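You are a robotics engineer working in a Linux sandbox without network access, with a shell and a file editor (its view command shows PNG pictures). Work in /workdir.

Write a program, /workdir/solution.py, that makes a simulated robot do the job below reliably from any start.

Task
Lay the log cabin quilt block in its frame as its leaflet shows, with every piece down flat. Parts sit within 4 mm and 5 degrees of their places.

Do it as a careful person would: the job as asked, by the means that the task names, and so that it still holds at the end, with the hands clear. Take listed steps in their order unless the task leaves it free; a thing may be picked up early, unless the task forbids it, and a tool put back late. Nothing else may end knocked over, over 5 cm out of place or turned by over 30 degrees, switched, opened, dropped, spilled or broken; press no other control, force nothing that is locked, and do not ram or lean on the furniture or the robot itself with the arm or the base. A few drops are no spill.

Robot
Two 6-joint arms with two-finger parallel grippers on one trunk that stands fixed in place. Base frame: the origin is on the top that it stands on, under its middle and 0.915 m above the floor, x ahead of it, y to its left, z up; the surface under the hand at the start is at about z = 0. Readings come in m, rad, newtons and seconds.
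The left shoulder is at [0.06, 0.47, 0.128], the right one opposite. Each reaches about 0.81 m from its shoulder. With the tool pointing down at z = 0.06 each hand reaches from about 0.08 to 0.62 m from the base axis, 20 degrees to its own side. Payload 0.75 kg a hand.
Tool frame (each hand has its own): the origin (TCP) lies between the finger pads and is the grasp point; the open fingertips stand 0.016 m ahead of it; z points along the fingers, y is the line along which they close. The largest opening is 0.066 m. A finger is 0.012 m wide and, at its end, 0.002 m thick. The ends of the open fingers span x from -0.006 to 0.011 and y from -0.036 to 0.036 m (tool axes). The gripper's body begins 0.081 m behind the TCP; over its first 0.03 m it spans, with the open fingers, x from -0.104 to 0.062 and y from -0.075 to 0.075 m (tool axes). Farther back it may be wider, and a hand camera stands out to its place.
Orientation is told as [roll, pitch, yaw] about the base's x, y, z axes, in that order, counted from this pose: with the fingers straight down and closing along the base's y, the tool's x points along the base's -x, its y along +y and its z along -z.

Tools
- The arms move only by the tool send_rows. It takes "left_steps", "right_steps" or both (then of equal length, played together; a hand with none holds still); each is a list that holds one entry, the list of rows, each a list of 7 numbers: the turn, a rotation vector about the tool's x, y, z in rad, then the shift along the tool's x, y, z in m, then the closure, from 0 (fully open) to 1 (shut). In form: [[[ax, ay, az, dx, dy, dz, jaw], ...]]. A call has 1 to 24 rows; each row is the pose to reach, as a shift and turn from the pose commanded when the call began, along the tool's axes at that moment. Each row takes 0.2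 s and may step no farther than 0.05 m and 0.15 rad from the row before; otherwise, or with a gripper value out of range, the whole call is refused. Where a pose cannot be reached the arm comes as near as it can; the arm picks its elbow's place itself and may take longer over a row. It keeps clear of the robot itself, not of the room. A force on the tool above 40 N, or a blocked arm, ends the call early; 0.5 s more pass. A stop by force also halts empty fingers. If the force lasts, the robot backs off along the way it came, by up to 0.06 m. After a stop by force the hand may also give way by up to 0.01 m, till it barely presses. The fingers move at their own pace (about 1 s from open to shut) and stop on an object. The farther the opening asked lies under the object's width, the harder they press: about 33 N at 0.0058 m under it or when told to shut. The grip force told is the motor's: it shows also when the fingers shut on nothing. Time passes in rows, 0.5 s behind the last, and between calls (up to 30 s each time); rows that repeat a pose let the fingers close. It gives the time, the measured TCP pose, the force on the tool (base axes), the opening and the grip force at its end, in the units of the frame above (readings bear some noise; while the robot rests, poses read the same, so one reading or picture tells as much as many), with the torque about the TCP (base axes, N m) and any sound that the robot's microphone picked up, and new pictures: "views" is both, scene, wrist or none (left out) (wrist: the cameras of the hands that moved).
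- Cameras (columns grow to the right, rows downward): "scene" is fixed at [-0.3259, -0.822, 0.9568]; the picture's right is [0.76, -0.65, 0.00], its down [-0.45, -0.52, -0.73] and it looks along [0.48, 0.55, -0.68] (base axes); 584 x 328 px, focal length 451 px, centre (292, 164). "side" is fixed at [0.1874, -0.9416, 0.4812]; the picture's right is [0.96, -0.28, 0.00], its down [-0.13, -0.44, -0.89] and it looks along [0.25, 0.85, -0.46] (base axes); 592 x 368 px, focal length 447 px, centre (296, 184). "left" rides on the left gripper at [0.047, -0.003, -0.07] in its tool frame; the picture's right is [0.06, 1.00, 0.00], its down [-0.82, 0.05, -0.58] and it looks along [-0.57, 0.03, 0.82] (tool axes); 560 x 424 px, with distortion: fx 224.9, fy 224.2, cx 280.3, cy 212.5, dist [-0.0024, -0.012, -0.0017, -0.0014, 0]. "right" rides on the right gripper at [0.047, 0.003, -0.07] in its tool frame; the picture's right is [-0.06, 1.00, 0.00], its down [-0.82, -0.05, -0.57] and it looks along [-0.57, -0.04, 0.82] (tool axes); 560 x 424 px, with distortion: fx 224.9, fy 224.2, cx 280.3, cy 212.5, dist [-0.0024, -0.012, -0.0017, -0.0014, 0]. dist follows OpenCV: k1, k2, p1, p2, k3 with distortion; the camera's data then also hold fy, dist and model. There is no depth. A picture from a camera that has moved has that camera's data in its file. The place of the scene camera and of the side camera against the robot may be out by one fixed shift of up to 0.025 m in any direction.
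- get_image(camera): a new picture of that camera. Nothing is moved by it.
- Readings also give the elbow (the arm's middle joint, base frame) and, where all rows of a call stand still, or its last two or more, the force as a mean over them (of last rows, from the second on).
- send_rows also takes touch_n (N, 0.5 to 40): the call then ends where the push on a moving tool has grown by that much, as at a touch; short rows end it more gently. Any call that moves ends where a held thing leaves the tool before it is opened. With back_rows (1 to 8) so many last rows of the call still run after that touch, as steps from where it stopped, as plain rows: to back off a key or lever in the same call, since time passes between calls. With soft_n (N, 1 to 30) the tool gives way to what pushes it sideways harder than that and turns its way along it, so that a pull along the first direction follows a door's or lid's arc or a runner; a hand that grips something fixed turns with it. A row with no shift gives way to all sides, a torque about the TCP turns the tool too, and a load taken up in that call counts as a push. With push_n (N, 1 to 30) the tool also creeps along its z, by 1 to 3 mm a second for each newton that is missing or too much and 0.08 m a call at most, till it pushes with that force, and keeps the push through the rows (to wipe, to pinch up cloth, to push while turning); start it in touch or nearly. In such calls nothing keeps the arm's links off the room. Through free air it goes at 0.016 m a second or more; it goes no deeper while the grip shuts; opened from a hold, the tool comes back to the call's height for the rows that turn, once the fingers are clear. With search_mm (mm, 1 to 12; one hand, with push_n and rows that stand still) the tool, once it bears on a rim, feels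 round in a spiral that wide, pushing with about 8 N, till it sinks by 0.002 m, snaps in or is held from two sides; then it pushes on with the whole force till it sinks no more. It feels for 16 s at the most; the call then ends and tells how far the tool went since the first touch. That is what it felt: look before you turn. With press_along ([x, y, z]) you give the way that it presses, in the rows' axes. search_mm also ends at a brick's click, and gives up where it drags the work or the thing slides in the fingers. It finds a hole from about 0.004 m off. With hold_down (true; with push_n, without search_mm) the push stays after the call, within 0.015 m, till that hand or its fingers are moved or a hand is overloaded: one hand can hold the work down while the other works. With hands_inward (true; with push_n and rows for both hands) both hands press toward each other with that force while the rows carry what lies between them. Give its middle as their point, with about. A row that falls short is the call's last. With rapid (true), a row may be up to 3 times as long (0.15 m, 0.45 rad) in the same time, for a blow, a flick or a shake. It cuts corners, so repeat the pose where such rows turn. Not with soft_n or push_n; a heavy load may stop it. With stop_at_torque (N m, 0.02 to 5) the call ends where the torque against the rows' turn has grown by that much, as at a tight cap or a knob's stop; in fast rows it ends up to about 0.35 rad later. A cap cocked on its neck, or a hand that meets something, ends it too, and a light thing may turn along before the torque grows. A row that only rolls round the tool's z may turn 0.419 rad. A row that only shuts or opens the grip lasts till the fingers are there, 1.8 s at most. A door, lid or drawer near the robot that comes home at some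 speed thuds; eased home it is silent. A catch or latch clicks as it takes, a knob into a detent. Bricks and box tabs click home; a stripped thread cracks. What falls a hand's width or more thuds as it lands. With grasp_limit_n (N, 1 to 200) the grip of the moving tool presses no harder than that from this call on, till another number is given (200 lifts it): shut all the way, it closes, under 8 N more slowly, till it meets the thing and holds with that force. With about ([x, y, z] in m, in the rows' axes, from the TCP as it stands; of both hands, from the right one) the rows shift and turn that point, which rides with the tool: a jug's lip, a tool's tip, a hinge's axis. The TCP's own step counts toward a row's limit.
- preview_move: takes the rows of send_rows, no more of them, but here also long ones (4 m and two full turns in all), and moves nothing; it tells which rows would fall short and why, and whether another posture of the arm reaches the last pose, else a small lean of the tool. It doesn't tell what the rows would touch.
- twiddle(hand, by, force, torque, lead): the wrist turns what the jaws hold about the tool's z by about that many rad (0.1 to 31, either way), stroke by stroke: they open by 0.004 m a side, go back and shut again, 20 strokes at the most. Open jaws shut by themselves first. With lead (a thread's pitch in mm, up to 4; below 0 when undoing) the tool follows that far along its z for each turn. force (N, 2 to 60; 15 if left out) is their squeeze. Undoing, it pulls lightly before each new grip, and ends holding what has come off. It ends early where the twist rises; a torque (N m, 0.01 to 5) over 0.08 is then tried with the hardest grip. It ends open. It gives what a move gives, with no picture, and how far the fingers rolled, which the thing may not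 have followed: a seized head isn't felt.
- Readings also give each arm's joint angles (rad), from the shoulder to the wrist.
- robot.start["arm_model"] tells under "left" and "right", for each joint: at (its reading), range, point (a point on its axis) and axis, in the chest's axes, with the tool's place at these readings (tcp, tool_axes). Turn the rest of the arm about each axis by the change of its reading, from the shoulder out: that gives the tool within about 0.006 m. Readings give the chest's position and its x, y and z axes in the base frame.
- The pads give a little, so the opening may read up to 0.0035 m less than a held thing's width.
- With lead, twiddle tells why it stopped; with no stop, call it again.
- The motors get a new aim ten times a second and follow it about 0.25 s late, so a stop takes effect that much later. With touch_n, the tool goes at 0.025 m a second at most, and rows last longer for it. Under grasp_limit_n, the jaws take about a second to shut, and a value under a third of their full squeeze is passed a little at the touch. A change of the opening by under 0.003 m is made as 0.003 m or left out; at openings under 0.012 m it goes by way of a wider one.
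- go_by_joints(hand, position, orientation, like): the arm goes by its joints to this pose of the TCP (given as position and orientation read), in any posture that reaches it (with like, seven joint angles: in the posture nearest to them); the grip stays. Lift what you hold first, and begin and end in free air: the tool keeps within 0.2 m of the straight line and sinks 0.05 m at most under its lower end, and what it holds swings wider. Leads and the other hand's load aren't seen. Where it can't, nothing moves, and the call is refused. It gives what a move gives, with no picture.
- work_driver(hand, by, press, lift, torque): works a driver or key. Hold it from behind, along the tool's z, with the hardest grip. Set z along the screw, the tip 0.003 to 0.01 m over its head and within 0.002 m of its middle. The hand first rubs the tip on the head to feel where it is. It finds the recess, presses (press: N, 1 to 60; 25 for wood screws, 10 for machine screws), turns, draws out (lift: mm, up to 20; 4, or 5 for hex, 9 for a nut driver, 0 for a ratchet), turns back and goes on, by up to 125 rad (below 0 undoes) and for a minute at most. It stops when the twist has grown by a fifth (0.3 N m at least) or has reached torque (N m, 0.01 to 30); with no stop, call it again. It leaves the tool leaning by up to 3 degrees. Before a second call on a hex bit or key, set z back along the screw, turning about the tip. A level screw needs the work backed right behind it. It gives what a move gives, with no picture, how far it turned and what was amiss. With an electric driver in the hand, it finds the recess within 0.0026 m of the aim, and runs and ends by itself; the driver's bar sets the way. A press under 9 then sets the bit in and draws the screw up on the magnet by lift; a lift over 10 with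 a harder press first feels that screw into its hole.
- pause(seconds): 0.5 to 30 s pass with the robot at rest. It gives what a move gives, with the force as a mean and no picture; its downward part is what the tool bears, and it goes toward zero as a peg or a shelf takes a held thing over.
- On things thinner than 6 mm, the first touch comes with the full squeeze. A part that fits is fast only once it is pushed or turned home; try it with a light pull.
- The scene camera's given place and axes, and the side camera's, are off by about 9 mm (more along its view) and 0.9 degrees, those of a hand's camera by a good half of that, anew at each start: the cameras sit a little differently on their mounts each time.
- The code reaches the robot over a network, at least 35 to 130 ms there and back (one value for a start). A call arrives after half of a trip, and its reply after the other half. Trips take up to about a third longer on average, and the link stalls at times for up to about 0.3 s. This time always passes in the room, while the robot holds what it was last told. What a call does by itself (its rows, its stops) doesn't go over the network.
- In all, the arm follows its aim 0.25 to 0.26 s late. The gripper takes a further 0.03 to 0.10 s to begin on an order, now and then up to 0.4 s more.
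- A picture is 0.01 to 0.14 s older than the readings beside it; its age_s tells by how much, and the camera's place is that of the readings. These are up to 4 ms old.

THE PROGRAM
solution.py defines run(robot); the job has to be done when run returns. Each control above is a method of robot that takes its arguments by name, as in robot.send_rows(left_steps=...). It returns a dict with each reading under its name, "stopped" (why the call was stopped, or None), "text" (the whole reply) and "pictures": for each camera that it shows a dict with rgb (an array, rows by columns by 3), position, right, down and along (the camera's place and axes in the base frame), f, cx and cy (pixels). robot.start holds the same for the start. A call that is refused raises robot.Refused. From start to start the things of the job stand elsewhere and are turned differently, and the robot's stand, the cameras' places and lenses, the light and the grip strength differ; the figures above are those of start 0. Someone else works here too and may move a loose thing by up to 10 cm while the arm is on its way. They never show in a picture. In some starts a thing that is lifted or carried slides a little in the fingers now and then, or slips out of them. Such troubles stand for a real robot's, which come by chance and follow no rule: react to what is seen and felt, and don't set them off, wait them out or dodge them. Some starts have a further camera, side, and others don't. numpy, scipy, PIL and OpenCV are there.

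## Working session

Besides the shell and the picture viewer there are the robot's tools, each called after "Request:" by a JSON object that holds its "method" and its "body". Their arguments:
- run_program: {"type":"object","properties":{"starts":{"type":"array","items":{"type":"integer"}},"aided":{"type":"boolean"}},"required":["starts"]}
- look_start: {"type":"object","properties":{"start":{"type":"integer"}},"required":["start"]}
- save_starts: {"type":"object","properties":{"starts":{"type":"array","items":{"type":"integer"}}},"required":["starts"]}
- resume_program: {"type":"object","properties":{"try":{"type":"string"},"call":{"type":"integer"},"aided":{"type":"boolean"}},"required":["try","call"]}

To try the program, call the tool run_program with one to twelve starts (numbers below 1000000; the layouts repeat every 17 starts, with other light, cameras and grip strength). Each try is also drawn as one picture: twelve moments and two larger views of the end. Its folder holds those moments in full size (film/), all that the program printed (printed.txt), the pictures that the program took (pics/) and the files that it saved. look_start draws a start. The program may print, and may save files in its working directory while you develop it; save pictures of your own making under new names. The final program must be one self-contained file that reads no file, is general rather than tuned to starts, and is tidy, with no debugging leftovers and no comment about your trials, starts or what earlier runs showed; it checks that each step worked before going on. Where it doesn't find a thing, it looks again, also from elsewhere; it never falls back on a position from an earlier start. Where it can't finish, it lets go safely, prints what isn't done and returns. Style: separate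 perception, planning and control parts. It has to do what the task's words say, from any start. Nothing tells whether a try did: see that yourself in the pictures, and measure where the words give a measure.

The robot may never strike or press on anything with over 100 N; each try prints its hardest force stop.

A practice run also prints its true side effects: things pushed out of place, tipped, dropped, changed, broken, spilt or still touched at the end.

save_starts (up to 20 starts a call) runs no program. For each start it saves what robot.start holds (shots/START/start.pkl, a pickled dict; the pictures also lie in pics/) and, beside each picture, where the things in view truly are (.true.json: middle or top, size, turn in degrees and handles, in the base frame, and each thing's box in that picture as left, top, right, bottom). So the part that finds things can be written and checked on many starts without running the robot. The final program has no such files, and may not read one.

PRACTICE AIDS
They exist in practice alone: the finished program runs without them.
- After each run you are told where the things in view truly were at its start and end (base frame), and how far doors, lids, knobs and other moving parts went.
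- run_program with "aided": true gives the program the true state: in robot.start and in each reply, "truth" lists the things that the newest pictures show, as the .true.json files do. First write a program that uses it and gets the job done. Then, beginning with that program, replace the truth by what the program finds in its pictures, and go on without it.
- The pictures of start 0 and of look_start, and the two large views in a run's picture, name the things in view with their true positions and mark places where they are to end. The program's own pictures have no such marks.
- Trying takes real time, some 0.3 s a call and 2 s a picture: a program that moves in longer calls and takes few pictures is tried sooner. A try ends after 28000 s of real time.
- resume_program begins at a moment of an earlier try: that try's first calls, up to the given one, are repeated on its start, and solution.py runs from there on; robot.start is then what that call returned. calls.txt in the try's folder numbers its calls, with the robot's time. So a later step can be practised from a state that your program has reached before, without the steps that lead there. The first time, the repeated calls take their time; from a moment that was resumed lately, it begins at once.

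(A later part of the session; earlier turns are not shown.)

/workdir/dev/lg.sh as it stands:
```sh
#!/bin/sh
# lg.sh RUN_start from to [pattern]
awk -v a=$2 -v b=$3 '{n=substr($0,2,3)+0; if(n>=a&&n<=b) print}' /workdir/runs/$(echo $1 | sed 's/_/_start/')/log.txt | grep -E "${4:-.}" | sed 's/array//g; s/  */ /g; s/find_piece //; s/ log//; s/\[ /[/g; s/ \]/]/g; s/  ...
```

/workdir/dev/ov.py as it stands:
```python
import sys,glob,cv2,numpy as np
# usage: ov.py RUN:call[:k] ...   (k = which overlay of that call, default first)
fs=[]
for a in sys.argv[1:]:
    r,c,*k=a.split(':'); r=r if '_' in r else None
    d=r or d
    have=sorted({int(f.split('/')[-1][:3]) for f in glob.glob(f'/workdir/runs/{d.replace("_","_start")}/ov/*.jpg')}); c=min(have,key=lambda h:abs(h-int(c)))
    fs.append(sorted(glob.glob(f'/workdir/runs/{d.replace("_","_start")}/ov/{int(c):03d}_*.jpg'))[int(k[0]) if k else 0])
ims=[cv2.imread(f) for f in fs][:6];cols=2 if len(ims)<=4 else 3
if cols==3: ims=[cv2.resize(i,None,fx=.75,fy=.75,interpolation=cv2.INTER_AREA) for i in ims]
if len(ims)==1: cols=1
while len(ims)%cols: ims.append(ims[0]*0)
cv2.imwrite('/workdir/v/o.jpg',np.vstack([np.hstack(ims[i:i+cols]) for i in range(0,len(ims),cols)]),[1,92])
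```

```bash
cd /workdir; W=170 dev/lg.sh 037_202 452 480 ""; cat dev/k5.py dev/k2.py dev/lib.py
```

```text
[452 917] held [0.92] [-18.3 0.4 -0.3 -0.5 -14.2 -0.3] 
[452 917] follow frame True L603 e0.93 c0.96 ends[1.0] rel [0.1 -0.3 -0. -0. 0. -0.1] chi 0.4 at [243.3 -76.8 0.] 3.4
[452 917] MISFIT along -0.6 outward [-1.8 -1.9] up [3.6 -1.9]
[452 917] PRINT Mishap: an end of the long purple is caught on the wall.
[452 917] INSERT right long purple
[453 920] move r [205.7 -20.1 98.6] 4 miss [0.3 -0.5 -1.1 0. 0.1 -0.2] calls 1 op 22.0
[454 920] held [0.91] [-18.4 -0.4 0.1 -0.1 -13.2 -0.3] 
[454 920] follow frame True L2100 e0.68 c0.78 ends[1.0, 1.0] rel [-0.1 0.4 0. 0. 0. -0.] chi 0.8 at [243.5 -77. 0.] 3.4
[455 923] move r [262.6 -15.5 72.7] 4 miss [0.1 -1. -0.8 -0. -0. -0.] calls 1 op 22.0
[456 923] held [0.91] [-18.6 0.4 0.4 -0.6 -12.4 -0.3] 
[456 923] follow frame True L861 e0.86 c0.95 ends[0.95] rel [0. -0. 0.2 -0. 0. -0.] chi 0.5 at [243.5 -77. 0.] 3.4
[457 927] move r [265.6 -16.3 59.9] 4 miss [-2.3 0.9 -0.6 -0.2 0.2 0.1] calls 1 op 22.0
[458 927] held [0.92] [-18.6 0.2 0.3 -0.9 -12.3 -0.5] 
[458 927] follow frame True L678 e0.86 c0.94 ends[1.0] rel [-0.2 0.2 0. -0. 0. 0.1] chi 0.4 at [243.5 -77.1 0.] 3.3
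[458 927] MISFIT along -0.9 outward [-3.1 -3.5] up [8.8 9.8]
[459 929] move r [265.8 -16.4 51.1] 4 miss [-3.2 1.1 0.6 -0.3 0.3 0.1] calls 1 op 22.0
[459 929] PUSH_OUT right long purple
[459 929] LET_GO
[461 932] move r [264.3 -16. 49.2] 4 miss [0.1 0.4 2.4 0.2 -0. 0.1] calls 1 op 27.9
[463 933] held [0.91] [-20.1 0.4 -0.9 -0.1 -14.5 -0.6] 
[463 933] follow frame True L717 e0.99 c0.98 ends[1.0] rel [0.1 -0.2 -0. 0. 0. 0.] chi 0.4 at [243.3 -76.9 0.] 3.3
[463 933] MISFIT along -0.6 outward [-3.1 -3.6] up [3.8 -2.2]
[463 933] PRINT Mishap: an end of the long purple is caught on the wall.
[463 933] PRINT Not done, as an end of the long purple is caught on the wall. Not laid: long purple log, short purple log, long yellow log, short yellow log, long green l
[463 933] SET_DOWN
[464 938] move r [415.4 -441.6 95.9] 1 miss [-1.1 0.6 0.1 0. 0.1 0.2] calls 1 op 22.0
[465 941] move r [415.4 -441.6 39.3] 1 miss [0.1 -0.7 2.3 0. -0.2 -0.6] calls 1 op 22.0
[465 941] LET_GO
[467 946] move r [240. -370. 300.] 0 miss [-0.9 -0.9 -0.4 0. 0. -0.3] calls 1 op 37.0
[467 946] cpu 218
# close look with the logged glimpse:  run:call:piece:tumbles:x:y:yaw
exec(open('/workdir/dev/k2.py').read().split('ims=[]')[0])
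for a in sys.argv[1:]:
    run,c,name,tb,x,y,yaw=a.split(':');run=run.replace('_','_start')
    job,h,pic=restore(run,int(c));sc=job.scene;p=sc.pieces[int(name)];t=time.time();p.tumbles=int(tb)
    p.pose=None; g=level((float(x)*MM,float(y)*MM,.02),float(yaw)*DEG)
    if sc.by_frame(g): print('frame',sc.follow_frame(pic))
    f=sc.find_on_tray(pic,p,1,g); print(a,'tray',f and rp(p.pose)); FITS.clear()
    f=sc.find_anyhow(pic,p,1,.8,g);print('   any',len(FITS),'%.1fs'%(time.time()-t),f and (rp(p.pose),p.posture))
    for r,q in sorted(FITS,key=lambda x:-x[0].merit)[:2]: print('      %.2f e%.2f c%.2f L%.0f'%(r.merit,r.edges,r.colour,r.length),np.array(r.ends),rp(q))
exec(open('/workdir/dev/lib.py').read())
FITS=[]
_o=Fit.support
def sup(s,*b):
    r=_o(s,*b);FITS.append((r,b[0].pose));return r
Fit.support=sup
def rp(p):
    e=Rotation.from_matrix(p[:3,:3]).as_euler('xyz')/DEG;return np.r_[p[:3,3]/MM,e]
ims=[]
for a in sys.argv[1:]:
    run,c,name=a.split(':');run=run.replace('_','_start')
    job,h,pic=restore(run,int(c));p=job.scene.pieces[int(name)];FITS.clear();t=time.time();p.elusive=True;p.tumbles=1
    if job.scene.held is p: job.scene.held=None
    f=job.scene.find_anyhow(pic,p,0,.6);print(a,f,len(FITS),'%.1fs'%(time.time()-t),f and (rp(p.pose),p.posture))
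    for r,q in sorted(FITS,key=lambda x:-x[0].merit)[:5]: print('    %.2f e%.2f c%.2f L%.0f'%(r.merit,r.edges,r.colour,r.length),np.array(r.ends),rp(q))
    ims.append(draw(pic,job.scene.bodies(),[p] if f else None,z=1.1,text=a))
sheet(ims,'/workdir/v/o.jpg',3)
import sys,pickle,glob,json,time
for _f in sorted(glob.glob('/workdir/src/[0-9]_*.py')): exec(compile(open(_f).read(),_f,'exec'))
np.set_printoptions(suppress=True,linewidth=200,precision=3)
def read_cam(p): return pose(p['position'],Rotation.from_matrix(np.c_[p['right'],p['down'],p['along']]).as_matrix())
def draw(pic,bodies,measured=None,z=2,text=''):
    im=np.clip(pic.rgb[...,::-1]*(.6+.4*pic.clear[...,None]),0,255).astype(np.uint8)
    im=cv2.resize(im,None,fx=z,fy=z,interpolation=cv2.INTER_CUBIC)
    e=Edges(pic,bodies,measured or bodies)
    if len(e.point):
        o,s=e.offsets(2)
        for p,a,b,al in zip(e.pixel,o,s,e.alone):
            c=((0,255,0) if al else (255,255,0)) if abs(a)<(1 if al else 2) and b>9 else (0,0,255)
            cv2.circle(im,tuple(np.int32((p+.5)*z*16-8).tolist()),int(z*10),c,-1,cv2.LINE_AA,4)
    im=np.ascontiguousarray(im[::-1,::-1]);cv2.putText(im,text,(5,18),0,.5,(0,255,255),1,cv2.LINE_AA)
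    return im
def sheet(ims,path,cols=3):
    ims=list(ims)
    while len(ims)%cols: ims.append(ims[0]*0)
    cv2.imwrite(path,np.vstack([np.hstack(ims[i:i+cols]) for i in range(0,len(ims),cols)]))
U=np.array([MM]*3+[DEG]*3)
import os
class Replay:
    class Refused(Exception): pass
    def __init__(s,run):
        d=f'/workdir/runs/{run}'; s.start,s.replies=pickle.load(open(d+'/replies.pkl','rb')); s.n=0
        pngs=[f for f in sorted(glob.glob(d+'/pics/*.png'),key=lambda f:int(os.path.basename(f).split('_')[0])) if not os.path.basename(f).startswith('000_')]
        s.png=dict(zip([i for i,(n,_) in enumerate(s.replies) if n=='get_image'],pngs))
    def reply(s,i):
        n,r=s.replies[i]
        if n=='get_image': r={**r,'pictures':{c:{**p,'rgb':cv2.imread(s.png[i])[...,::-1].copy()} for c,p in r['pictures'].items()}}
        return r
    def __getattr__(s,name):
        def f(**k):
            if s.n>=len(s.replies) or s.replies[s.n][0]!=name: raise KeyboardInterrupt(f'diverged at {s.n}')
            s.n+=1; return s.reply(s.n-1)
        return f
_cache={}
def snaps(run):
    if run not in _cache: _cache[run]=Replay(run),pickle.load(open(f'/workdir/runs/{run}/snaps.pkl','rb'))
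    return _cache[run]
def restore(run,call,after=False):
    """job, hand, picture as they were when the picture of this call came in (after: when the next move began)"""
    rb,ss=snaps(run); s=ss[call,after]; job=Job(rb); sc=job.scene
    for h,(est,mount,white,reply) in zip(job.hands,s['hands']):
        h.arm.calibration.estimate=est.copy(); h.camera.mount=mount; h.camera.white=white; h.arm.reply=rb.start if reply<0 else rb.replies[reply][1]
    for b,(p,on,laid) in zip([sc.frame]+sc.pieces,s['bodies']):
        b.pose=p
        if b is not sc.frame: b.on_frame,b.laid=on,laid
    sc.belief.covariance=s['cov'].copy(); hand=job.hands[s['hand']]
    if s['held'] is not None: sc.held=sc.pieces[s['held']]; job.holder=job.hands[s['holder']]; job.grip=s['grip']
    pic=hand.camera.picture({**hand.arm.reply,'pictures':rb.reply(call-1)['pictures']})
    return job,hand,pic
```

```bash
cd /workdir; sed -n 276,296p src/2_perception.py; cat src/1_base.py | sed -n 1,331p
```

```text
        smooth[:, [0, -1]] = 0
        steps = random.multivariate_normal(mean, covariance + 1e-6 * np.eye(len(mean)), 1200)
        steps[0], steps[1] = 0, best
        columns = np.clip(steps @ jacobian.T / PROFILE_STEP + middle + 0.5, 0, 2 * middle).astype(int)
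        merit = 80 * smooth.ravel()[columns + rows] @ weights / weights.sum() - 0.5 * ((steps + offset) ** 2).sum(1)
        elite = steps[np.argsort(-merit)[:50]]
        best, mean, covariance = elite[0], elite.mean(0), 1.5 * np.atleast_2d(np.cov(elite.T))
    return best


class Support(namedtuple('Support', 'length edges ends colour')):
    @property
    def merit(self):
        return self.edges + 0.3 * self.colour + 0.1 * sum(self.ends)

    def confirms(self, ends, share):
        """The picture shows a piece there, with at least so many ends and that share of its edges."""
        return (self.length > 60 and self.edges > share and self.colour > share - 0.15
                and sum(end > 0.35 for end in self.ends) >= ends and min(self.ends, default=1) > 0.12)


"""Lay the log cabin quilt block in its frame.

The file has five parts: geometry, models (of the block and of the arms), perception, control and
planning.  Lengths are in metres, angles in radians, poses are 4 x 4 matrices in the base frame.
"""
from collections import namedtuple
from itertools import product
from operator import itemgetter

import cv2
import numpy as np
from numpy.linalg import inv, norm
from scipy.ndimage import gaussian_filter1d
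from scipy.spatial.transform import Rotation

MM = 1e-3
DEG = np.pi / 180


# ======================================================================================
# Geometry
# ======================================================================================

def pose(position=(0, 0, 0), rotation=None):
    result = np.eye(4)
    result[:3, 3] = position
    if rotation is not None:
        result[:3, :3] = rotation
    return result


def turn(vector):
    return Rotation.from_rotvec(vector).as_matrix()


def turn_of(rotation):
    return Rotation.from_matrix(rotation[:3, :3]).as_rotvec()


def shift(x=0.0, y=0.0, z=0.0):
    return pose((x, y, z))


def spin(x=0.0, y=0.0, z=0.0):
    return pose(rotation=turn((x, y, z)))


def twist(step):
    return pose(step[:3], turn(step[3:]))


def level(position, yaw):
    return pose(position, turn((0, 0, yaw)))


def yaw_of(placement):
    return np.arctan2(placement[1, 0], placement[0, 0])


def tilt_of(placement):
    return np.arccos(np.clip(placement[2, 2], -1, 1))


def apply(placement, points):
    return np.asarray(points) @ placement[:3, :3].T + placement[:3, 3]


def difference(goal, now):
    """Shift and turn, in base axes, that lead from one pose to the other."""
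    return np.r_[goal[:3, 3] - now[:3, 3], turn_of(goal[:3, :3] @ now[:3, :3].T)]


def displaced(placement, step):
    """The pose shifted, and turned about its own origin, in base axes."""
    return pose(placement[:3, 3] + step[:3], turn(step[3:]) @ placement[:3, :3])


def carried(motions, origin, other):
    """What small shifts and turns (the columns) about one pose's origin are for another pose."""
    return np.r_[motions[:3] + np.cross(motions[3:].T, other[:3, 3] - origin[:3, 3]).T, motions[3:]]


def spread(across, up, tilt, yaw, along=None):
    """Six standard deviations of a pose, from millimetres and degrees."""
    return np.array([(across if along is None else along) * MM, across * MM, up * MM,
                     tilt * DEG, tilt * DEG, yaw * DEG])


def wrap(angle, period=2 * np.pi):
    return (angle + period / 2) % period - period / 2


def unit(vectors):
    return vectors / np.maximum(norm(vectors, axis=-1, keepdims=True), 1e-12)


def ramp(value, zero, one):
    return np.clip((value - zero) / (one - zero), 0, 1)


FINGERS_DOWN = pose(rotation=np.diag([-1.0, 1.0, -1.0]))


def read_tool(reply, side):
    rotation = Rotation.from_euler('xyz', reply[side + '_orientation']).as_matrix()
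    return pose(reply[side + '_position'], rotation) @ FINGERS_DOWN


# ======================================================================================
# Models
# ======================================================================================

class Mishap(Exception):
    """A step did not go as planned; it can be tried again."""


class OutOfReach(Mishap):
    """The arm does not get to a pose."""


CELL = 25 * MM              # the pattern's grid
SEAM = 0.5 * MM             # a piece is this much smaller than its cells
FLOOR = 16 * MM             # height of the frame's floor
RIM_TOP = 23 * MM
RIM_SHOULDER = 21.5 * MM    # where the outline of the rounded rim shows
OPENING = 100.5 * MM        # half the width inside the rim
OUTSIDE = 118.25 * MM       # half the width of the frame
TRAY_FLOOR, TRAY_LIP = 5 * MM, 14 * MM
WORK_DEPTH = (0.08, 0.47)   # nearer stands the robot; what stands farther ahead is no part of the job
WORK_WIDTH = 0.63           # nor is what stands farther to either side

# The leaflet's view from above, in the order of its steps.  x and y are ranges of cells,
# x away from the robot and y to its left.
Entry = namedtuple('Entry', 'name colour x y height')
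PATTERN = (
    Entry('long blue log', 'blue', (-4, 4), (3, 4), 15 * MM),
    Entry('short blue log', 'blue', (-4, -3), (-4, 3), 15 * MM),
    Entry('long pink log', 'pink', (-3, 4), (-4, -3), 15 * MM),
    Entry('short pink log', 'pink', (3, 4), (-3, 3), 15 * MM),
    Entry('long purple log', 'purple', (-3, 3), (2, 3), 23 * MM),
    Entry('short purple log', 'purple', (-3, -2), (-3, 2), 23 * MM),
    Entry('long yellow log', 'yellow', (-2, 3), (-3, -2), 23 * MM),
    Entry('short yellow log', 'yellow', (2, 3), (-2, 2), 23 * MM),
    Entry('long green log', 'green', (-2, 2), (1, 2), 31 * MM),
    Entry('short green log', 'green', (-2, -1), (-2, 1), 31 * MM),
    Entry('long cream log', 'cream', (-1, 2), (-2, -1), 31 * MM),
    Entry('short cream log', 'cream', (1, 2), (-1, 1), 31 * MM),
    Entry('red hearth square', 'red', (-1, 1), (-1, 1), 39 * MM),
)

# The ways in which a piece can rest: which of its length, width and height run along its x, y and z.
FLAT, ON_SIDE, ON_END = (0, 1, 2), (0, 2, 1), (2, 1, 0)

Box = namedtuple('Box', 'centre half material')


class Body:
    """A rigid thing, made of boxes.  Its pose is None while it is not known."""

    UNKNOWNS = 6
    pose = None

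    @property
    def estimate(self):
        return self.pose

    def adjust(self, estimate, step):
        self.pose = displaced(estimate, step)


class Frame(Body):
    """A wooden slab with four rim bars.  Its origin is on the table, under its middle."""

    name = 'frame'
    on_frame = True

    def __init__(self):
        self.boxes = [Box(np.array([0, 0, FLOOR / 2]), np.array([OUTSIDE, OUTSIDE, FLOOR / 2]), 'wood')]
        width = 8.75 * MM
        middle = OUTSIDE - width
        for quarter in range(4):
            rotation = turn((0, 0, quarter * np.pi / 2))
            self.boxes.append(Box(rotation @ (middle, width, (FLOOR + RIM_SHOULDER) / 2),
                                  abs(rotation @ (width, middle, (RIM_SHOULDER - FLOOR) / 2)), 'rim'))


class Piece(Body):
    """A log or the hearth.  Its origin is its middle, x runs along it and z is up as it lies."""

    def __init__(self, entry):
        self.name, self.colour = entry.name, entry.colour
        cells = np.array([np.ptp(entry.x), np.ptp(entry.y)])
        self.shape = np.array([cells.max() * CELL - SEAM, cells.min() * CELL - SEAM, entry.height])
        self.place = level((np.mean(entry.x) * CELL, np.mean(entry.y) * CELL, FLOOR + entry.height / 2),
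                           0.0 if cells[0] >= cells[1] else np.pi / 2)
        self.posture = FLAT
        self.on_frame = False       # it rests on the frame and moves with it
        self.laid = False
        self.footing = None         # the place on its tray where it lay at first
        self.trace = None           # where it was before it got lost
        self.print = None           # what the face that is up looks like
        self.top = None             # and the face that belongs up
        self.tumbles = 0            # how often it may have rolled since that face was last seen
        self.snags = 0              # how often in a row the fingers did not get it where it lies
        self.retaken = False        # it once did not show in the fingers as expected

    @property
    def size(self):
        return self.shape.take(self.posture)

    @property
    def boxes(self):
        return [Box(np.zeros(3), self.size / 2, self.colour)]

    @property
    def period(self):
        """The turn about z that leaves it as it was."""
        return np.pi / 2 if self.size[0] == self.size[1] else np.pi

    @property
    def overturned(self):
        """The face opposite its top will do if it is too flat to tip, or after a whole round of turning."""
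        return self.posture != FLAT or (0 < self.tumbles < 5 and self.shape[1] < 1.5 * self.shape[2])

    def lose(self):
        self.trace, self.pose, self.on_frame = self.pose, None, False
        self.tumbles += self.top is not None

    def points(self, count=2):
        """A lattice of points through it, in its own axes; by default its corners."""
        return (np.indices((count, 2, 2)).reshape(3, -1).T / (count - 1, 1, 1) - 0.5) * self.size

    def freedom(self, along, across, up, tilt):
        """A spread, from how many millimetres the middle may shift and the ends may rise."""
        half = self.size[0] / 2
        return np.array([along, across, up, tilt / max(half, 0.05), tilt / half, across / half]) * MM


class Chain:
    """The kinematics of one arm, from the robot's own model."""

    JOINTS = [0, 1, 3, 4, 5, 6]
    STRAIGHTEST_ELBOW = 0.5

    def __init__(self, start, side):
        model, chest = start['arm_model'][side], np.asarray(start['chest position'])
        self.side = side
        self.rest = np.array(model['at'])[self.JOINTS]
        self.points = np.array(model['point'])[self.JOINTS] + chest
        self.axes = unit(np.array(model['axis'])[self.JOINTS])
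        self.tool = pose(model['tcp'] + chest, Rotation.from_matrix(np.transpose(model['tool_axes'])).as_matrix())
        self.shoulder = self.points[1]
        self.wrist = apply(inv(self.tool), self.points[4])
        stretched = self.rest.copy()
        stretched[2] = self.STRAIGHTEST_ELBOW
        self.span = norm(apply(self.forward(stretched)[0], self.wrist) - self.shoulder)

    def forward(self, angles):
        """The tool's pose and its Jacobian."""
        motion, points, axes = np.eye(4), [], []
        for point, axis, rotation in zip(self.points, self.axes, turn(self.axes * (angles - self.rest)[:, None])):
            points.append(apply(motion, point))
            axes.append(motion[:3, :3] @ axis)
            motion = motion @ pose(point - rotation @ point, rotation)
        tool = motion @ self.tool
        return tool, np.hstack([np.cross(axes, tool[:3, 3] - points), axes]).T

    def inverse(self, goal, angles):
        for _ in range(30):
            tool, jacobian = self.forward(angles)
            error = difference(goal, tool)
            if abs(error).max() < 1e-6:
                return angles
            step = np.linalg.solve(jacobian.T @ jacobian + 1e-6 * np.eye(6), jacobian.T @ error)
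            angles = angles + step / max(1, abs(step).max() / 0.2)
        raise OutOfReach('a pose is out of reach')

    def angles_in(self, reply):
        """The joint angles that give the pose read, which is finer than the angles read."""
        angles = np.array(reply[self.side + '_joint angles'])[self.JOINTS]
        nearly_straight = angles[2] < self.STRAIGHTEST_ELBOW - 0.1      # then the pose hardly tells them
        return angles if nearly_straight else self.inverse(read_tool(reply, self.side), angles)

    def reaches(self, tool):
        return norm(apply(tool, self.wrist) - self.shoulder) <= self.span

    def drawn_in(self, tool):
        """The pose, moved level toward the shoulder if it is beyond reach."""
        out = apply(tool, self.wrist) - self.shoulder
        excess = norm(out[:2]) - np.sqrt(max(self.span ** 2 - out[2] ** 2, 0.01))
        return shift(*-unit(out[:2]) * max(excess, 0)) @ tool


class Calibration:
    """Where the middle between an arm's fingers truly is, for the angles that its motors read.

    The unknowns are the errors of the arm's foot, of its joints' zeros and of the hand, and a
    remainder that holds only nearby.
    """

    UNKNOWNS = 24
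    FOOT, ZEROS, HAND, REMAINDER = (slice(first, first + 6) for first in range(0, UNKNOWNS, 6))
    SPREAD = np.r_[spread(3, 5, 0.4, 0), np.array([0.6, 0.6, 0.6, 2.6, 1.7, 2.6]) * DEG,
                   spread(0.5, 2, 0.25, 0), spread(0.4, 0.4, 0.12, 0.1)]
    PADS = shift(x=3.5 * MM)        # their middle lies off the axis of the last joint

    def __init__(self, chain):
        self.chain, self.estimate = chain, np.zeros(self.UNKNOWNS)

    def adjust(self, estimate, step):
        self.estimate = estimate + step

    def _ends(self, estimate):
        foot = pose(self.chain.shoulder) @ twist(estimate[self.FOOT]) @ pose(-self.chain.shoulder)
        return foot, self.PADS @ twist(estimate[self.HAND]) @ twist(estimate[self.REMAINDER])

    def _tool(self, angles, estimate):
        foot, hand = self._ends(estimate)
        return foot @ self.chain.forward(angles + estimate[self.ZEROS])[0] @ hand

    def tool(self, angles):
        return self._tool(angles, self.estimate)

    def angles_for(self, tool, near):
        (foot, hand), zeros = self._ends(self.estimate), self.estimate[self.ZEROS]
        return self.chain.inverse(inv(foot) @ tool @ inv(hand), near + zeros) - zeros

    def jacobian(self, angles):
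        tool = self.tool(angles)
        return np.transpose([difference(self._tool(angles, self.estimate + step), tool) / 1e-5
                             for step in 1e-5 * np.eye(self.UNKNOWNS)])
```

```bash
cd /workdir; export OMP_NUM_THREADS=1; for r in 202 209 82; do ls runs/037_start$r/snaps.pkl 2>/dev/null || (timeout 550 python3 dev/snap.py 037_start$r > /tmp/snap_$r.txt 2>&1 &) ; done; sleep 5; W=170 dev/lg.sh 037_209 0 999 "FORCED|PRINT" | tail -12;  W=170 dev/lg.sh 037_82 0 999 "FORCED|PRINT" | tail -12
```

```text
[46 105] PRINT Mishap: the long blue is not in the fingers.
[85 191] FORCED DROP mid short blue
[88 195] PRINT Mishap: forced drop.
[187 366] FORCED DROP mid short pink
[190 370] PRINT Mishap: forced drop.
[325 596] FORCED DROP mid short yellow
[328 603] PRINT Mishap: forced drop.
[390 711] FORCED DROP mid short green
[393 717] PRINT Mishap: forced drop.
[530 984] FORCED DROP seat red hearth square
[533 988] PRINT Mishap: forced drop.
[579 1135] PRINT Not done, as the red hearth square is not to be found. Not laid: red hearth square.
[59 99] PRINT Mishap: forced drop.
[102 176] FORCED DROP roll long pink
[105 180] PRINT Mishap: forced drop.
[209 359] FORCED DROP roll short purple
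[212 364] PRINT Mishap: forced drop.
[361 672] FORCED DROP seat long green
[364 676] PRINT Mishap: forced drop.
[428 782] FORCED DROP mid long cream
[431 786] PRINT Mishap: forced drop.
[509 934] FORCED DROP mid red hearth square
[512 939] PRINT Mishap: forced drop.
[546 1010] PRINT Not done, as the red hearth square is not to be found. Not laid: red hearth square.
```

```bash
cd /workdir; W=170 dev/lg.sh 037_209 528 560 ""; W=170 dev/lg.sh 037_82 503 546 ""; ls runs/037_start209/ov | tail -30 | tr '\n' ' '
```

```text
[529 984] move r [264.8 -74.9 94.3] 1 miss [0.1 -0.3 -0.5 -0.1 0.1 -0.1] calls 5 op 48.5
[530 984] held [0.98] [-0.3 -0.1 10.6 -0.3 0.4 -90.2] 
[530 984] follow frame True L2631 e0.94 c0.96 ends[0.91, 1.0] rel [0.3 0. 0. -0. 0. -0.] chi 1.0 at [264.7 -75.1 0.] 1.2
[530 984] FORCED DROP seat red hearth square
[531 986] move r [276.9 -54.5 106.5] -8 miss [-0.6 -0.8 0.3 0.1 0. -0.1] calls 1 op 48.5
[533 988] PRINT Mishap: forced drop.
[535 990] GIVE_UP_HOLD
[536 992] SEARCH red hearth square
[537 994] move r [244.2 -57.7 180.] 0 miss [0.8 1.4 -0.7 -0.1 0. 0.2] calls 1 op 65.9
[538 994] find_anyhow e0 red hearth square True (([255.7, -71.2, 64.5]), ([30.4, -16.4, 1.5]), 'frame', 'SIDE', 1)
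[539 1000] move r [255.7 -71.2 155.3] 2 miss [1.3 0.9 -0.4 0.1 0.1 0.2] calls 1 op 65.9
[540 1000] follow frame True L3215 e0.84 c0.84 ends[1.0, 1.0] rel [-0.1 -0. 0.2 0. -0.1 -0.1] chi 1.4 at [264.8 -75.1 0.] 1.2
[540 1000] find_on_tray e1 red hearth square False False
[540 1000] find_anyhow e1 red hearth square False False
[541 1012] move r [240. -370. 300.] 0 miss [0.7 0.2 -1.5 -0. -0.2 -0.] calls 1 op 65.9
[542 1012] find_anyhow e0 red hearth square True (([257., -64.4, 58.3]), ([27., -14.8, -95.2]), 'frame', '', 1)
[543 1022] move r [257. -64.4 143.8] 2 miss [-1.2 -0.8 -1.5 -0.3 0.3 -0.3] calls 1 op 65.9
[544 1022] follow frame True L3379 e0.86 c0.85 ends[1.0, 1.0] rel [0.1 -0.2 0.1 0. -0.1 -0.] chi 1.0 at [264.8 -75. 0.] 1.2
[544 1022] find_on_tray e1 red hearth square False False
[544 1022] find_anyhow e1 red hearth square False False
[545 1030] move r [170. -50. 220.] 0 miss [3. -0.1 -1.1 -0.2 -0. -0.2] calls 1 op 65.9
[546 1030] find_anyhow e0 red hearth square True (([263.7, -68., 50.7]), ([37.1, -2.8, -90.4]), 'frame', '', 1)
[547 1037] move r [263.7 -68. 136.2] 2 miss [1. 1.2 1. 0. -0.1 -0.] calls 1 op 65.9
[548 1037] follow frame True L3272 e0.84 c0.82 ends[1.0, 1.0] rel [0.1 0.2 0.1 0.1 -0. 0.] chi 1.1 at [264.7 -75. 0.] 1.2
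[548 1037] find_on_tray e1 red hearth square False False
[548 1037] find_anyhow e1 red hearth square False False
[549 1046] move r [280. -60. 220.] 0 miss [-1. 0.2 1.5 0.1 0. -0.] calls 1 op 65.9
[550 1046] find_anyhow e0 red hearth square True (([260.2, -68.3, 39.5]), ([-4.7, 4.6, 4.6]), 'frame', '', 1)
[551 1054] move r [260.2 -68.3 125.] 5 miss [-1.1 0.4 0.1 -0.2 0. 0.1] calls 1 op 65.9
[552 1054] follow frame True L3387 e0.83 c0.82 ends[1.0, 1.0] rel [0.1 -0. 0. -0. -0.1 -0.] chi 0.8 at [264.7 -75. 0.] 1.2
[552 1054] find_on_tray e1 red hearth square False False
[552 1054] find_anyhow e1 red hearth square False False
[553 1063] move r [160. -220. 220.] 0 miss [1.4 -0. -1.6 0.1 0.1 -0.] calls 1 op 65.9
[554 1063] find_anyhow e0 red hearth square False False
[555 1067] move r [290. -220. 220.] 0 miss [0.9 -1.6 -0.4 -0.2 -0.2 0.1] calls 1 op 65.9
[556 1067] find_anyhow e0 red hearth square True (([255.5, -83.4, 70.6]), ([13.4, -2.2, 17.4]), 'frame', 'SIDE', 1)
[557 1076] move r [255.5 -83.4 161.4] 17 miss [1.6 0.2 -0.4 0.1 0.2 0.1] calls 1 op 65.9
[558 1076] follow frame True L3201 e0.85 c0.88 ends[1.0, 1.0] rel [-0.2 0.2 0.2 -0. -0.1 -0.] chi 1.0 at [264.8 -75.1 0.] 1.2
[558 1076] find_on_tray e1 red hearth square False False
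[558 1076] find_anyhow e1 red hearth square False False
[559 1085] move r [320. -400. 220.] 0 miss [-0.2 0.2 -1.4 -0.2 0.1 -0.1] calls 1 op 65.9
[560 1085] find_anyhow e0 red hearth square False False
[503 923] follow red hearth square True L393 e1.00 c0.99 ends[0.99, 0.98] rel [-1.5 -0.3 3.8 -0. -0. 0.8] chi 1.3 at [253.7 -504.9 23.6] 7.4
[504 925] move r [253.7 -504.9 69.1] 7 miss [0.8 0.2 0. 0. -0. -0.2] calls 1 op 65.3
[505 925] print red hearth square top [0.99] [0.2 0.1 0.4 0.1 -0. -0.]
[505 925] REACH_DOWN right red hearth square
[506 927] move r [254.1 -504.7 63.1] 7 miss [1.5 0.4 -0.7 -0.1 -0.3 0.2] calls 1 op 65.3
[507 930] move r [254. -504.7 48.1] 7 miss [0. 0.3 -0.1 -0.1 0.1 -0.1] calls 1 op 65.3
[509 934] move r [254. -504.5 106.] 7 miss [0.2 0.2 -0.9 -0.1 -0. -0.1] calls 1 op 48.5
[509 934] INSERT right red hearth square
[509 934] FORCED DROP mid red hearth square
[510 937] move r [215.8 -212.2 106.8] -5 miss [-1.7 -0.4 -0.5 0. 0. 0.1] calls 1 op 48.5
[512 939] PRINT Mishap: forced drop.
[514 941] GIVE_UP_HOLD
[515 942] SEARCH red hearth square
[516 944] move r [185.3 -213.9 180.] 0 miss [-0.4 -0.9 -1.7 -0.1 0.1 -0.] calls 1 op 66.0
[517 944] find_anyhow e0 red hearth square False False
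[518 949] move r [240. -370. 300.] 0 miss [-0.2 -0.2 -2.5 -0.1 0.3 -0.2] calls 1 op 66.0
[519 949] find_anyhow e0 red hearth square False False
[520 957] move r [170. -50. 220.] 0 miss [-0.4 -1.1 1.1 0.1 0.1 -0.2] calls 1 op 66.0
[521 957] find_anyhow e0 red hearth square False False
[522 961] move r [280. -60. 220.] 0 miss [-0. -0.1 -0.1 0. -0. -0.] calls 1 op 66.0
[523 961] find_anyhow e0 red hearth square False False
[524 966] move r [160. -220. 220.] 0 miss [0.2 1.2 -0. -0.1 0.2 -0.2] calls 1 op 66.0
[525 966] find_anyhow e0 red hearth square False False
[526 971] move r [290. -220. 220.] 0 miss [0.4 0.3 0.4 -0.1 -0.1 -0.] calls 1 op 66.0
[527 971] find_anyhow e0 red hearth square False False
[528 976] move r [320. -400. 220.] 0 miss [0.5 -0.7 0.7 -0.1 0.1 0.] calls 1 op 66.0
[529 976] find_anyhow e0 red hearth square False False
[530 980] move r [190. -420. 220.] 0 miss [1.2 0.9 -0.6 0.1 -0.1 0.] calls 1 op 66.0
[531 980] find_anyhow e0 red hearth square False False
[532 985] move r [240. -370. 300.] 0 miss [-0.1 0.6 -1.3 -0.1 -0.1 -0.] calls 1 op 66.0
[533 987] move l [200. 220. 300.] 0 miss [0.5 -0.9 -0.8 -0.2 0.2 -0.] calls 1 op 66.0
[534 987] find_anyhow e0 red hearth square False False
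[535 992] move l [170. 50. 220.] 0 miss [-0.1 -1. -1. -0. 0. -0.1] calls 1 op 66.0
[536 992] find_anyhow e0 red hearth square False False
[537 996] move l [280. 60. 220.] 0 miss [-0.3 0.9 2.1 -0.2 -0.1 0.2] calls 1 op 66.0
[538 996] find_anyhow e0 red hearth square False False
[539 1000] move l [160. 220. 220.] 0 miss [1.2 -1. -0.4 0.1 0.2 0.2] calls 1 op 66.0
[540 1000] find_anyhow e0 red hearth square False False
[541 1003] move l [290. 220. 220.] 0 miss [-0.4 0.8 -0.6 -0.1 -0.1 0.1] calls 1 op 66.0
[542 1003] find_anyhow e0 red hearth square False False
[543 1007] move l [320. 400. 220.] 0 miss [-0.5 0.5 -1.5 -0. 0.1 -0.1] calls 1 op 66.0
[544 1007] find_anyhow e0 red hearth square False False
[545 1010] move l [190. 420. 220.] 0 miss [0.2 0.1 -0.9 0.1 0. -0.3] calls 1 op 66.0
[546 1010] find_anyhow e0 red hearth square False False
[546 1010] PRINT Not done, as the red hearth square is not to be found. Not laid: red hearth square.
540_273.jpg 540_274.jpg 540_275.jpg 542_276.jpg 544_277.jpg 544_278.jpg 544_279.jpg 546_280.jpg 548_281.jpg 548_282.jpg 548_283.jpg 550_284.jpg 552_285.jpg 552_286.jpg 552_287.jpg 554_288.jpg 556_289.jpg 558_290.jpg 558_291.jpg 558_292.jpg 560_293.jpg 562_294.jpg 565_295.jpg 567_296.jpg 569_297.jpg 571_298.jpg 573_299.jpg 575_300.jpg 577_301.jpg 579_302.jpg 
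```

```bash
cd /workdir; python3 dev/ov.py 037_209:538 :540:-1 :546 :552:-1; cp v/o.jpg v/o1.jpg; python3 dev/ov.py 037_82:517 :525
```

```text
(no output)
```

View /workdir/v/o1.jpg

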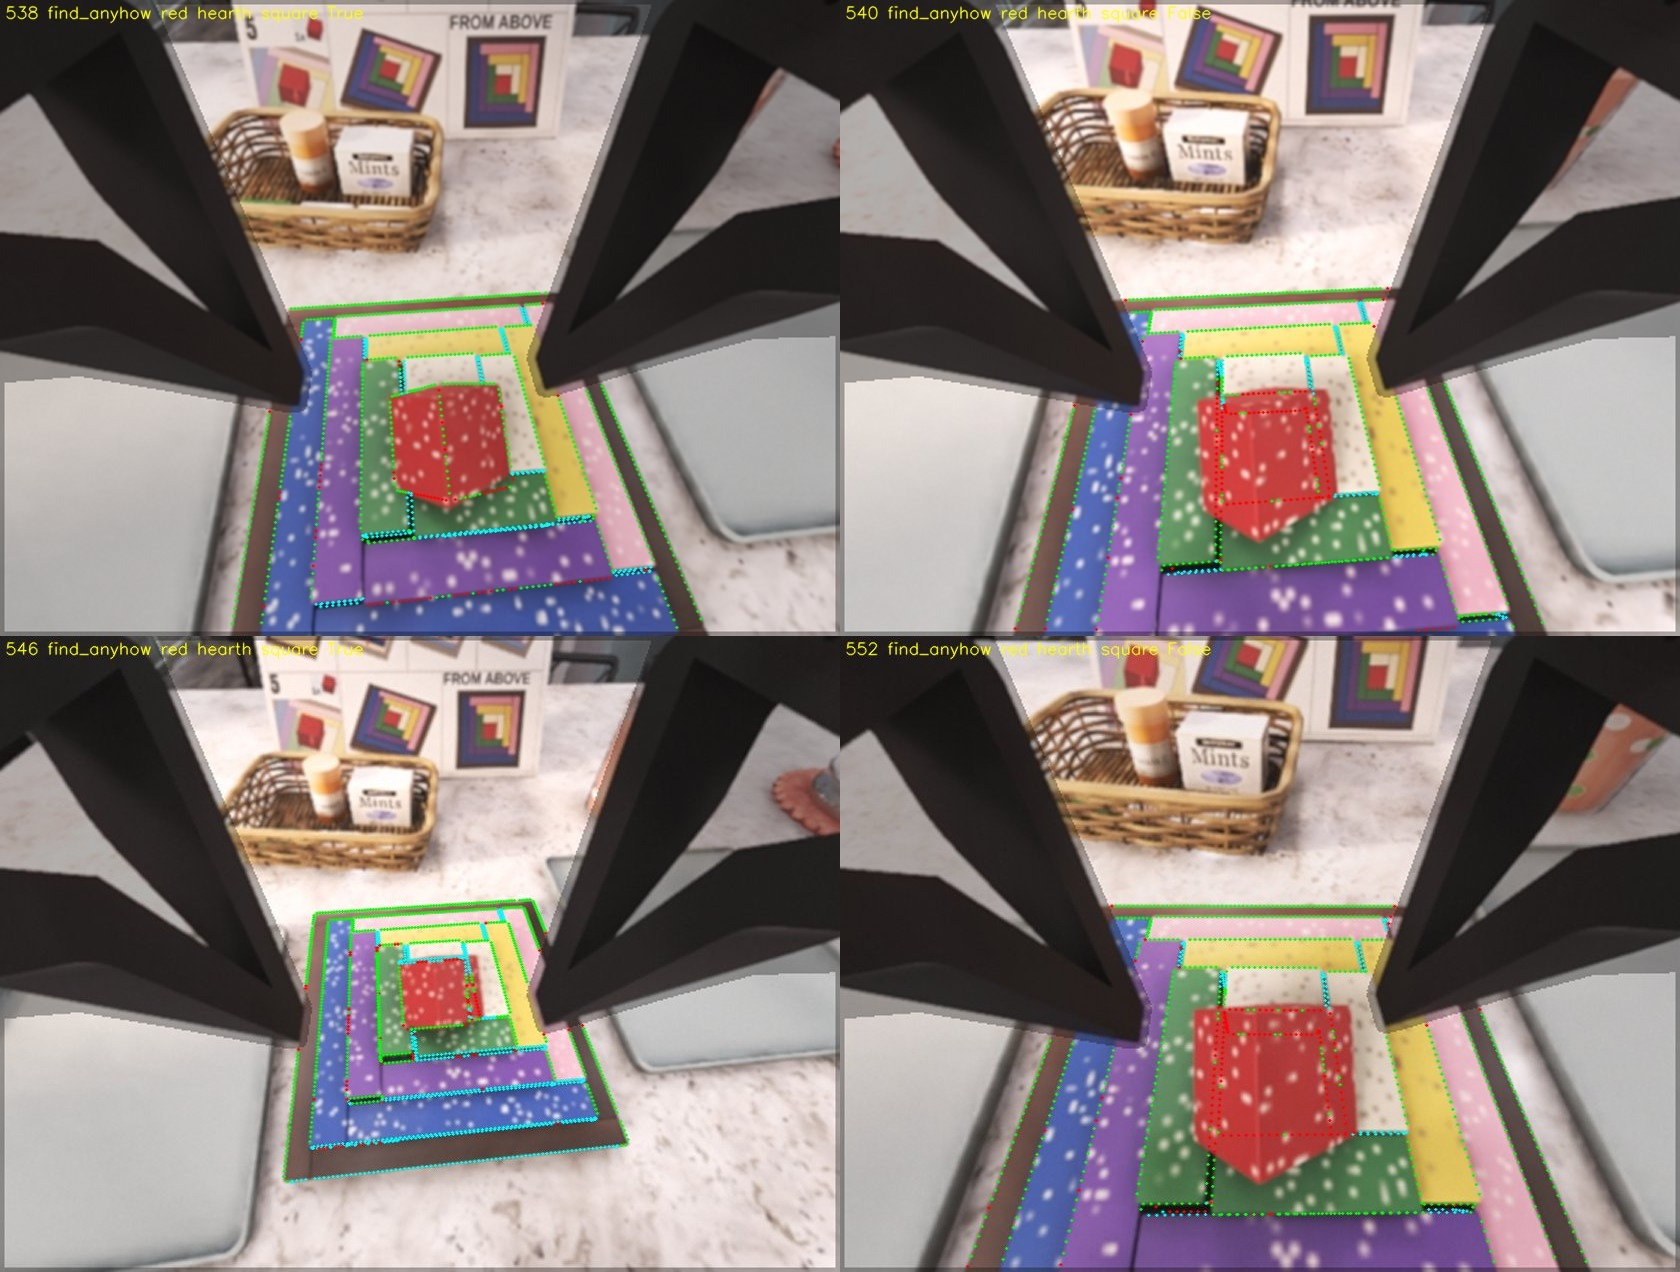

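View /workdir/v/o.jpg

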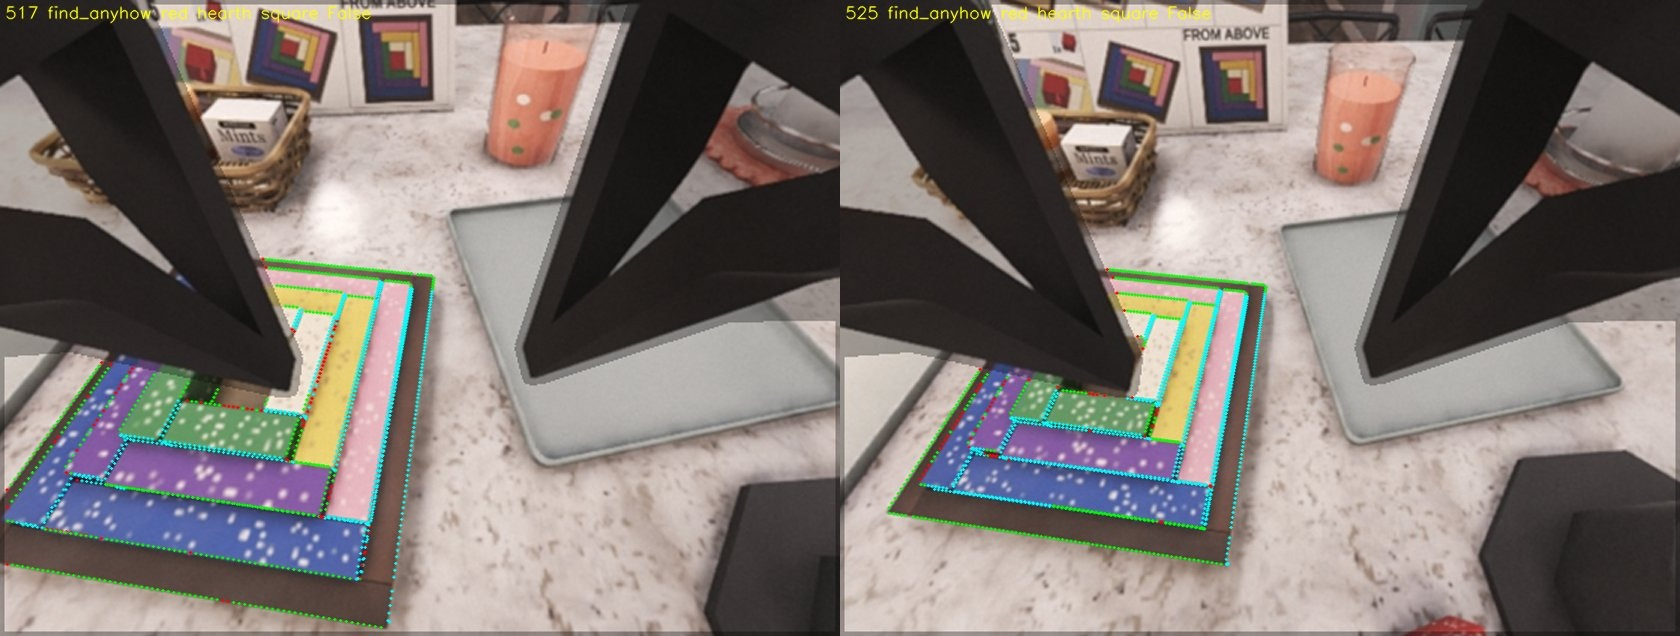

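```bash
cd /workdir; export OMP_NUM_THREADS=1; cat /tmp/snap_*.txt; sleep 200; ls runs/037_start{202,209,82}/snaps.pkl; python3 dev/ov.py 037_202:277:-1 :279:-1 :281:-1 :275:-1;  W=170 dev/lg.sh 037_202 0 230 "purple" | head -30
```

```text
[11 16] find_on_tray e2 long purple True (([393., -432.3, 25.7]), ([0., 0., 3.6]), 0)
[11 16] find_on_tray e2 short purple True (([288.2, -259.4, 15.2]), ([0., 0., 3.6]), 0)
[220 436] PICK right long purple
[222 442] follow long purple True L446 e0.96 c1.00 ends[1.0, 1.0] rel [-2.6 -0.1 5.9 -0. -0.1 -0.1] chi 2.0 at [388.7 -441.4 15.8] 0.0
[224 444] print long purple top [0.95] [0.1 0. 0.1 0. 0.1 -0.1]
[224 444] REACH_DOWN right long purple
[228 452] INSERT right long purple
[228 452] FORCED DROP roll long purplels: cannot access 'runs/037_start202/snaps.pkl': No such file or directory
ls: cannot access 'runs/037_start209/snaps.pkl': No such file or directory
ls: cannot access 'runs/037_start82/snaps.pkl': No such file or directory
```

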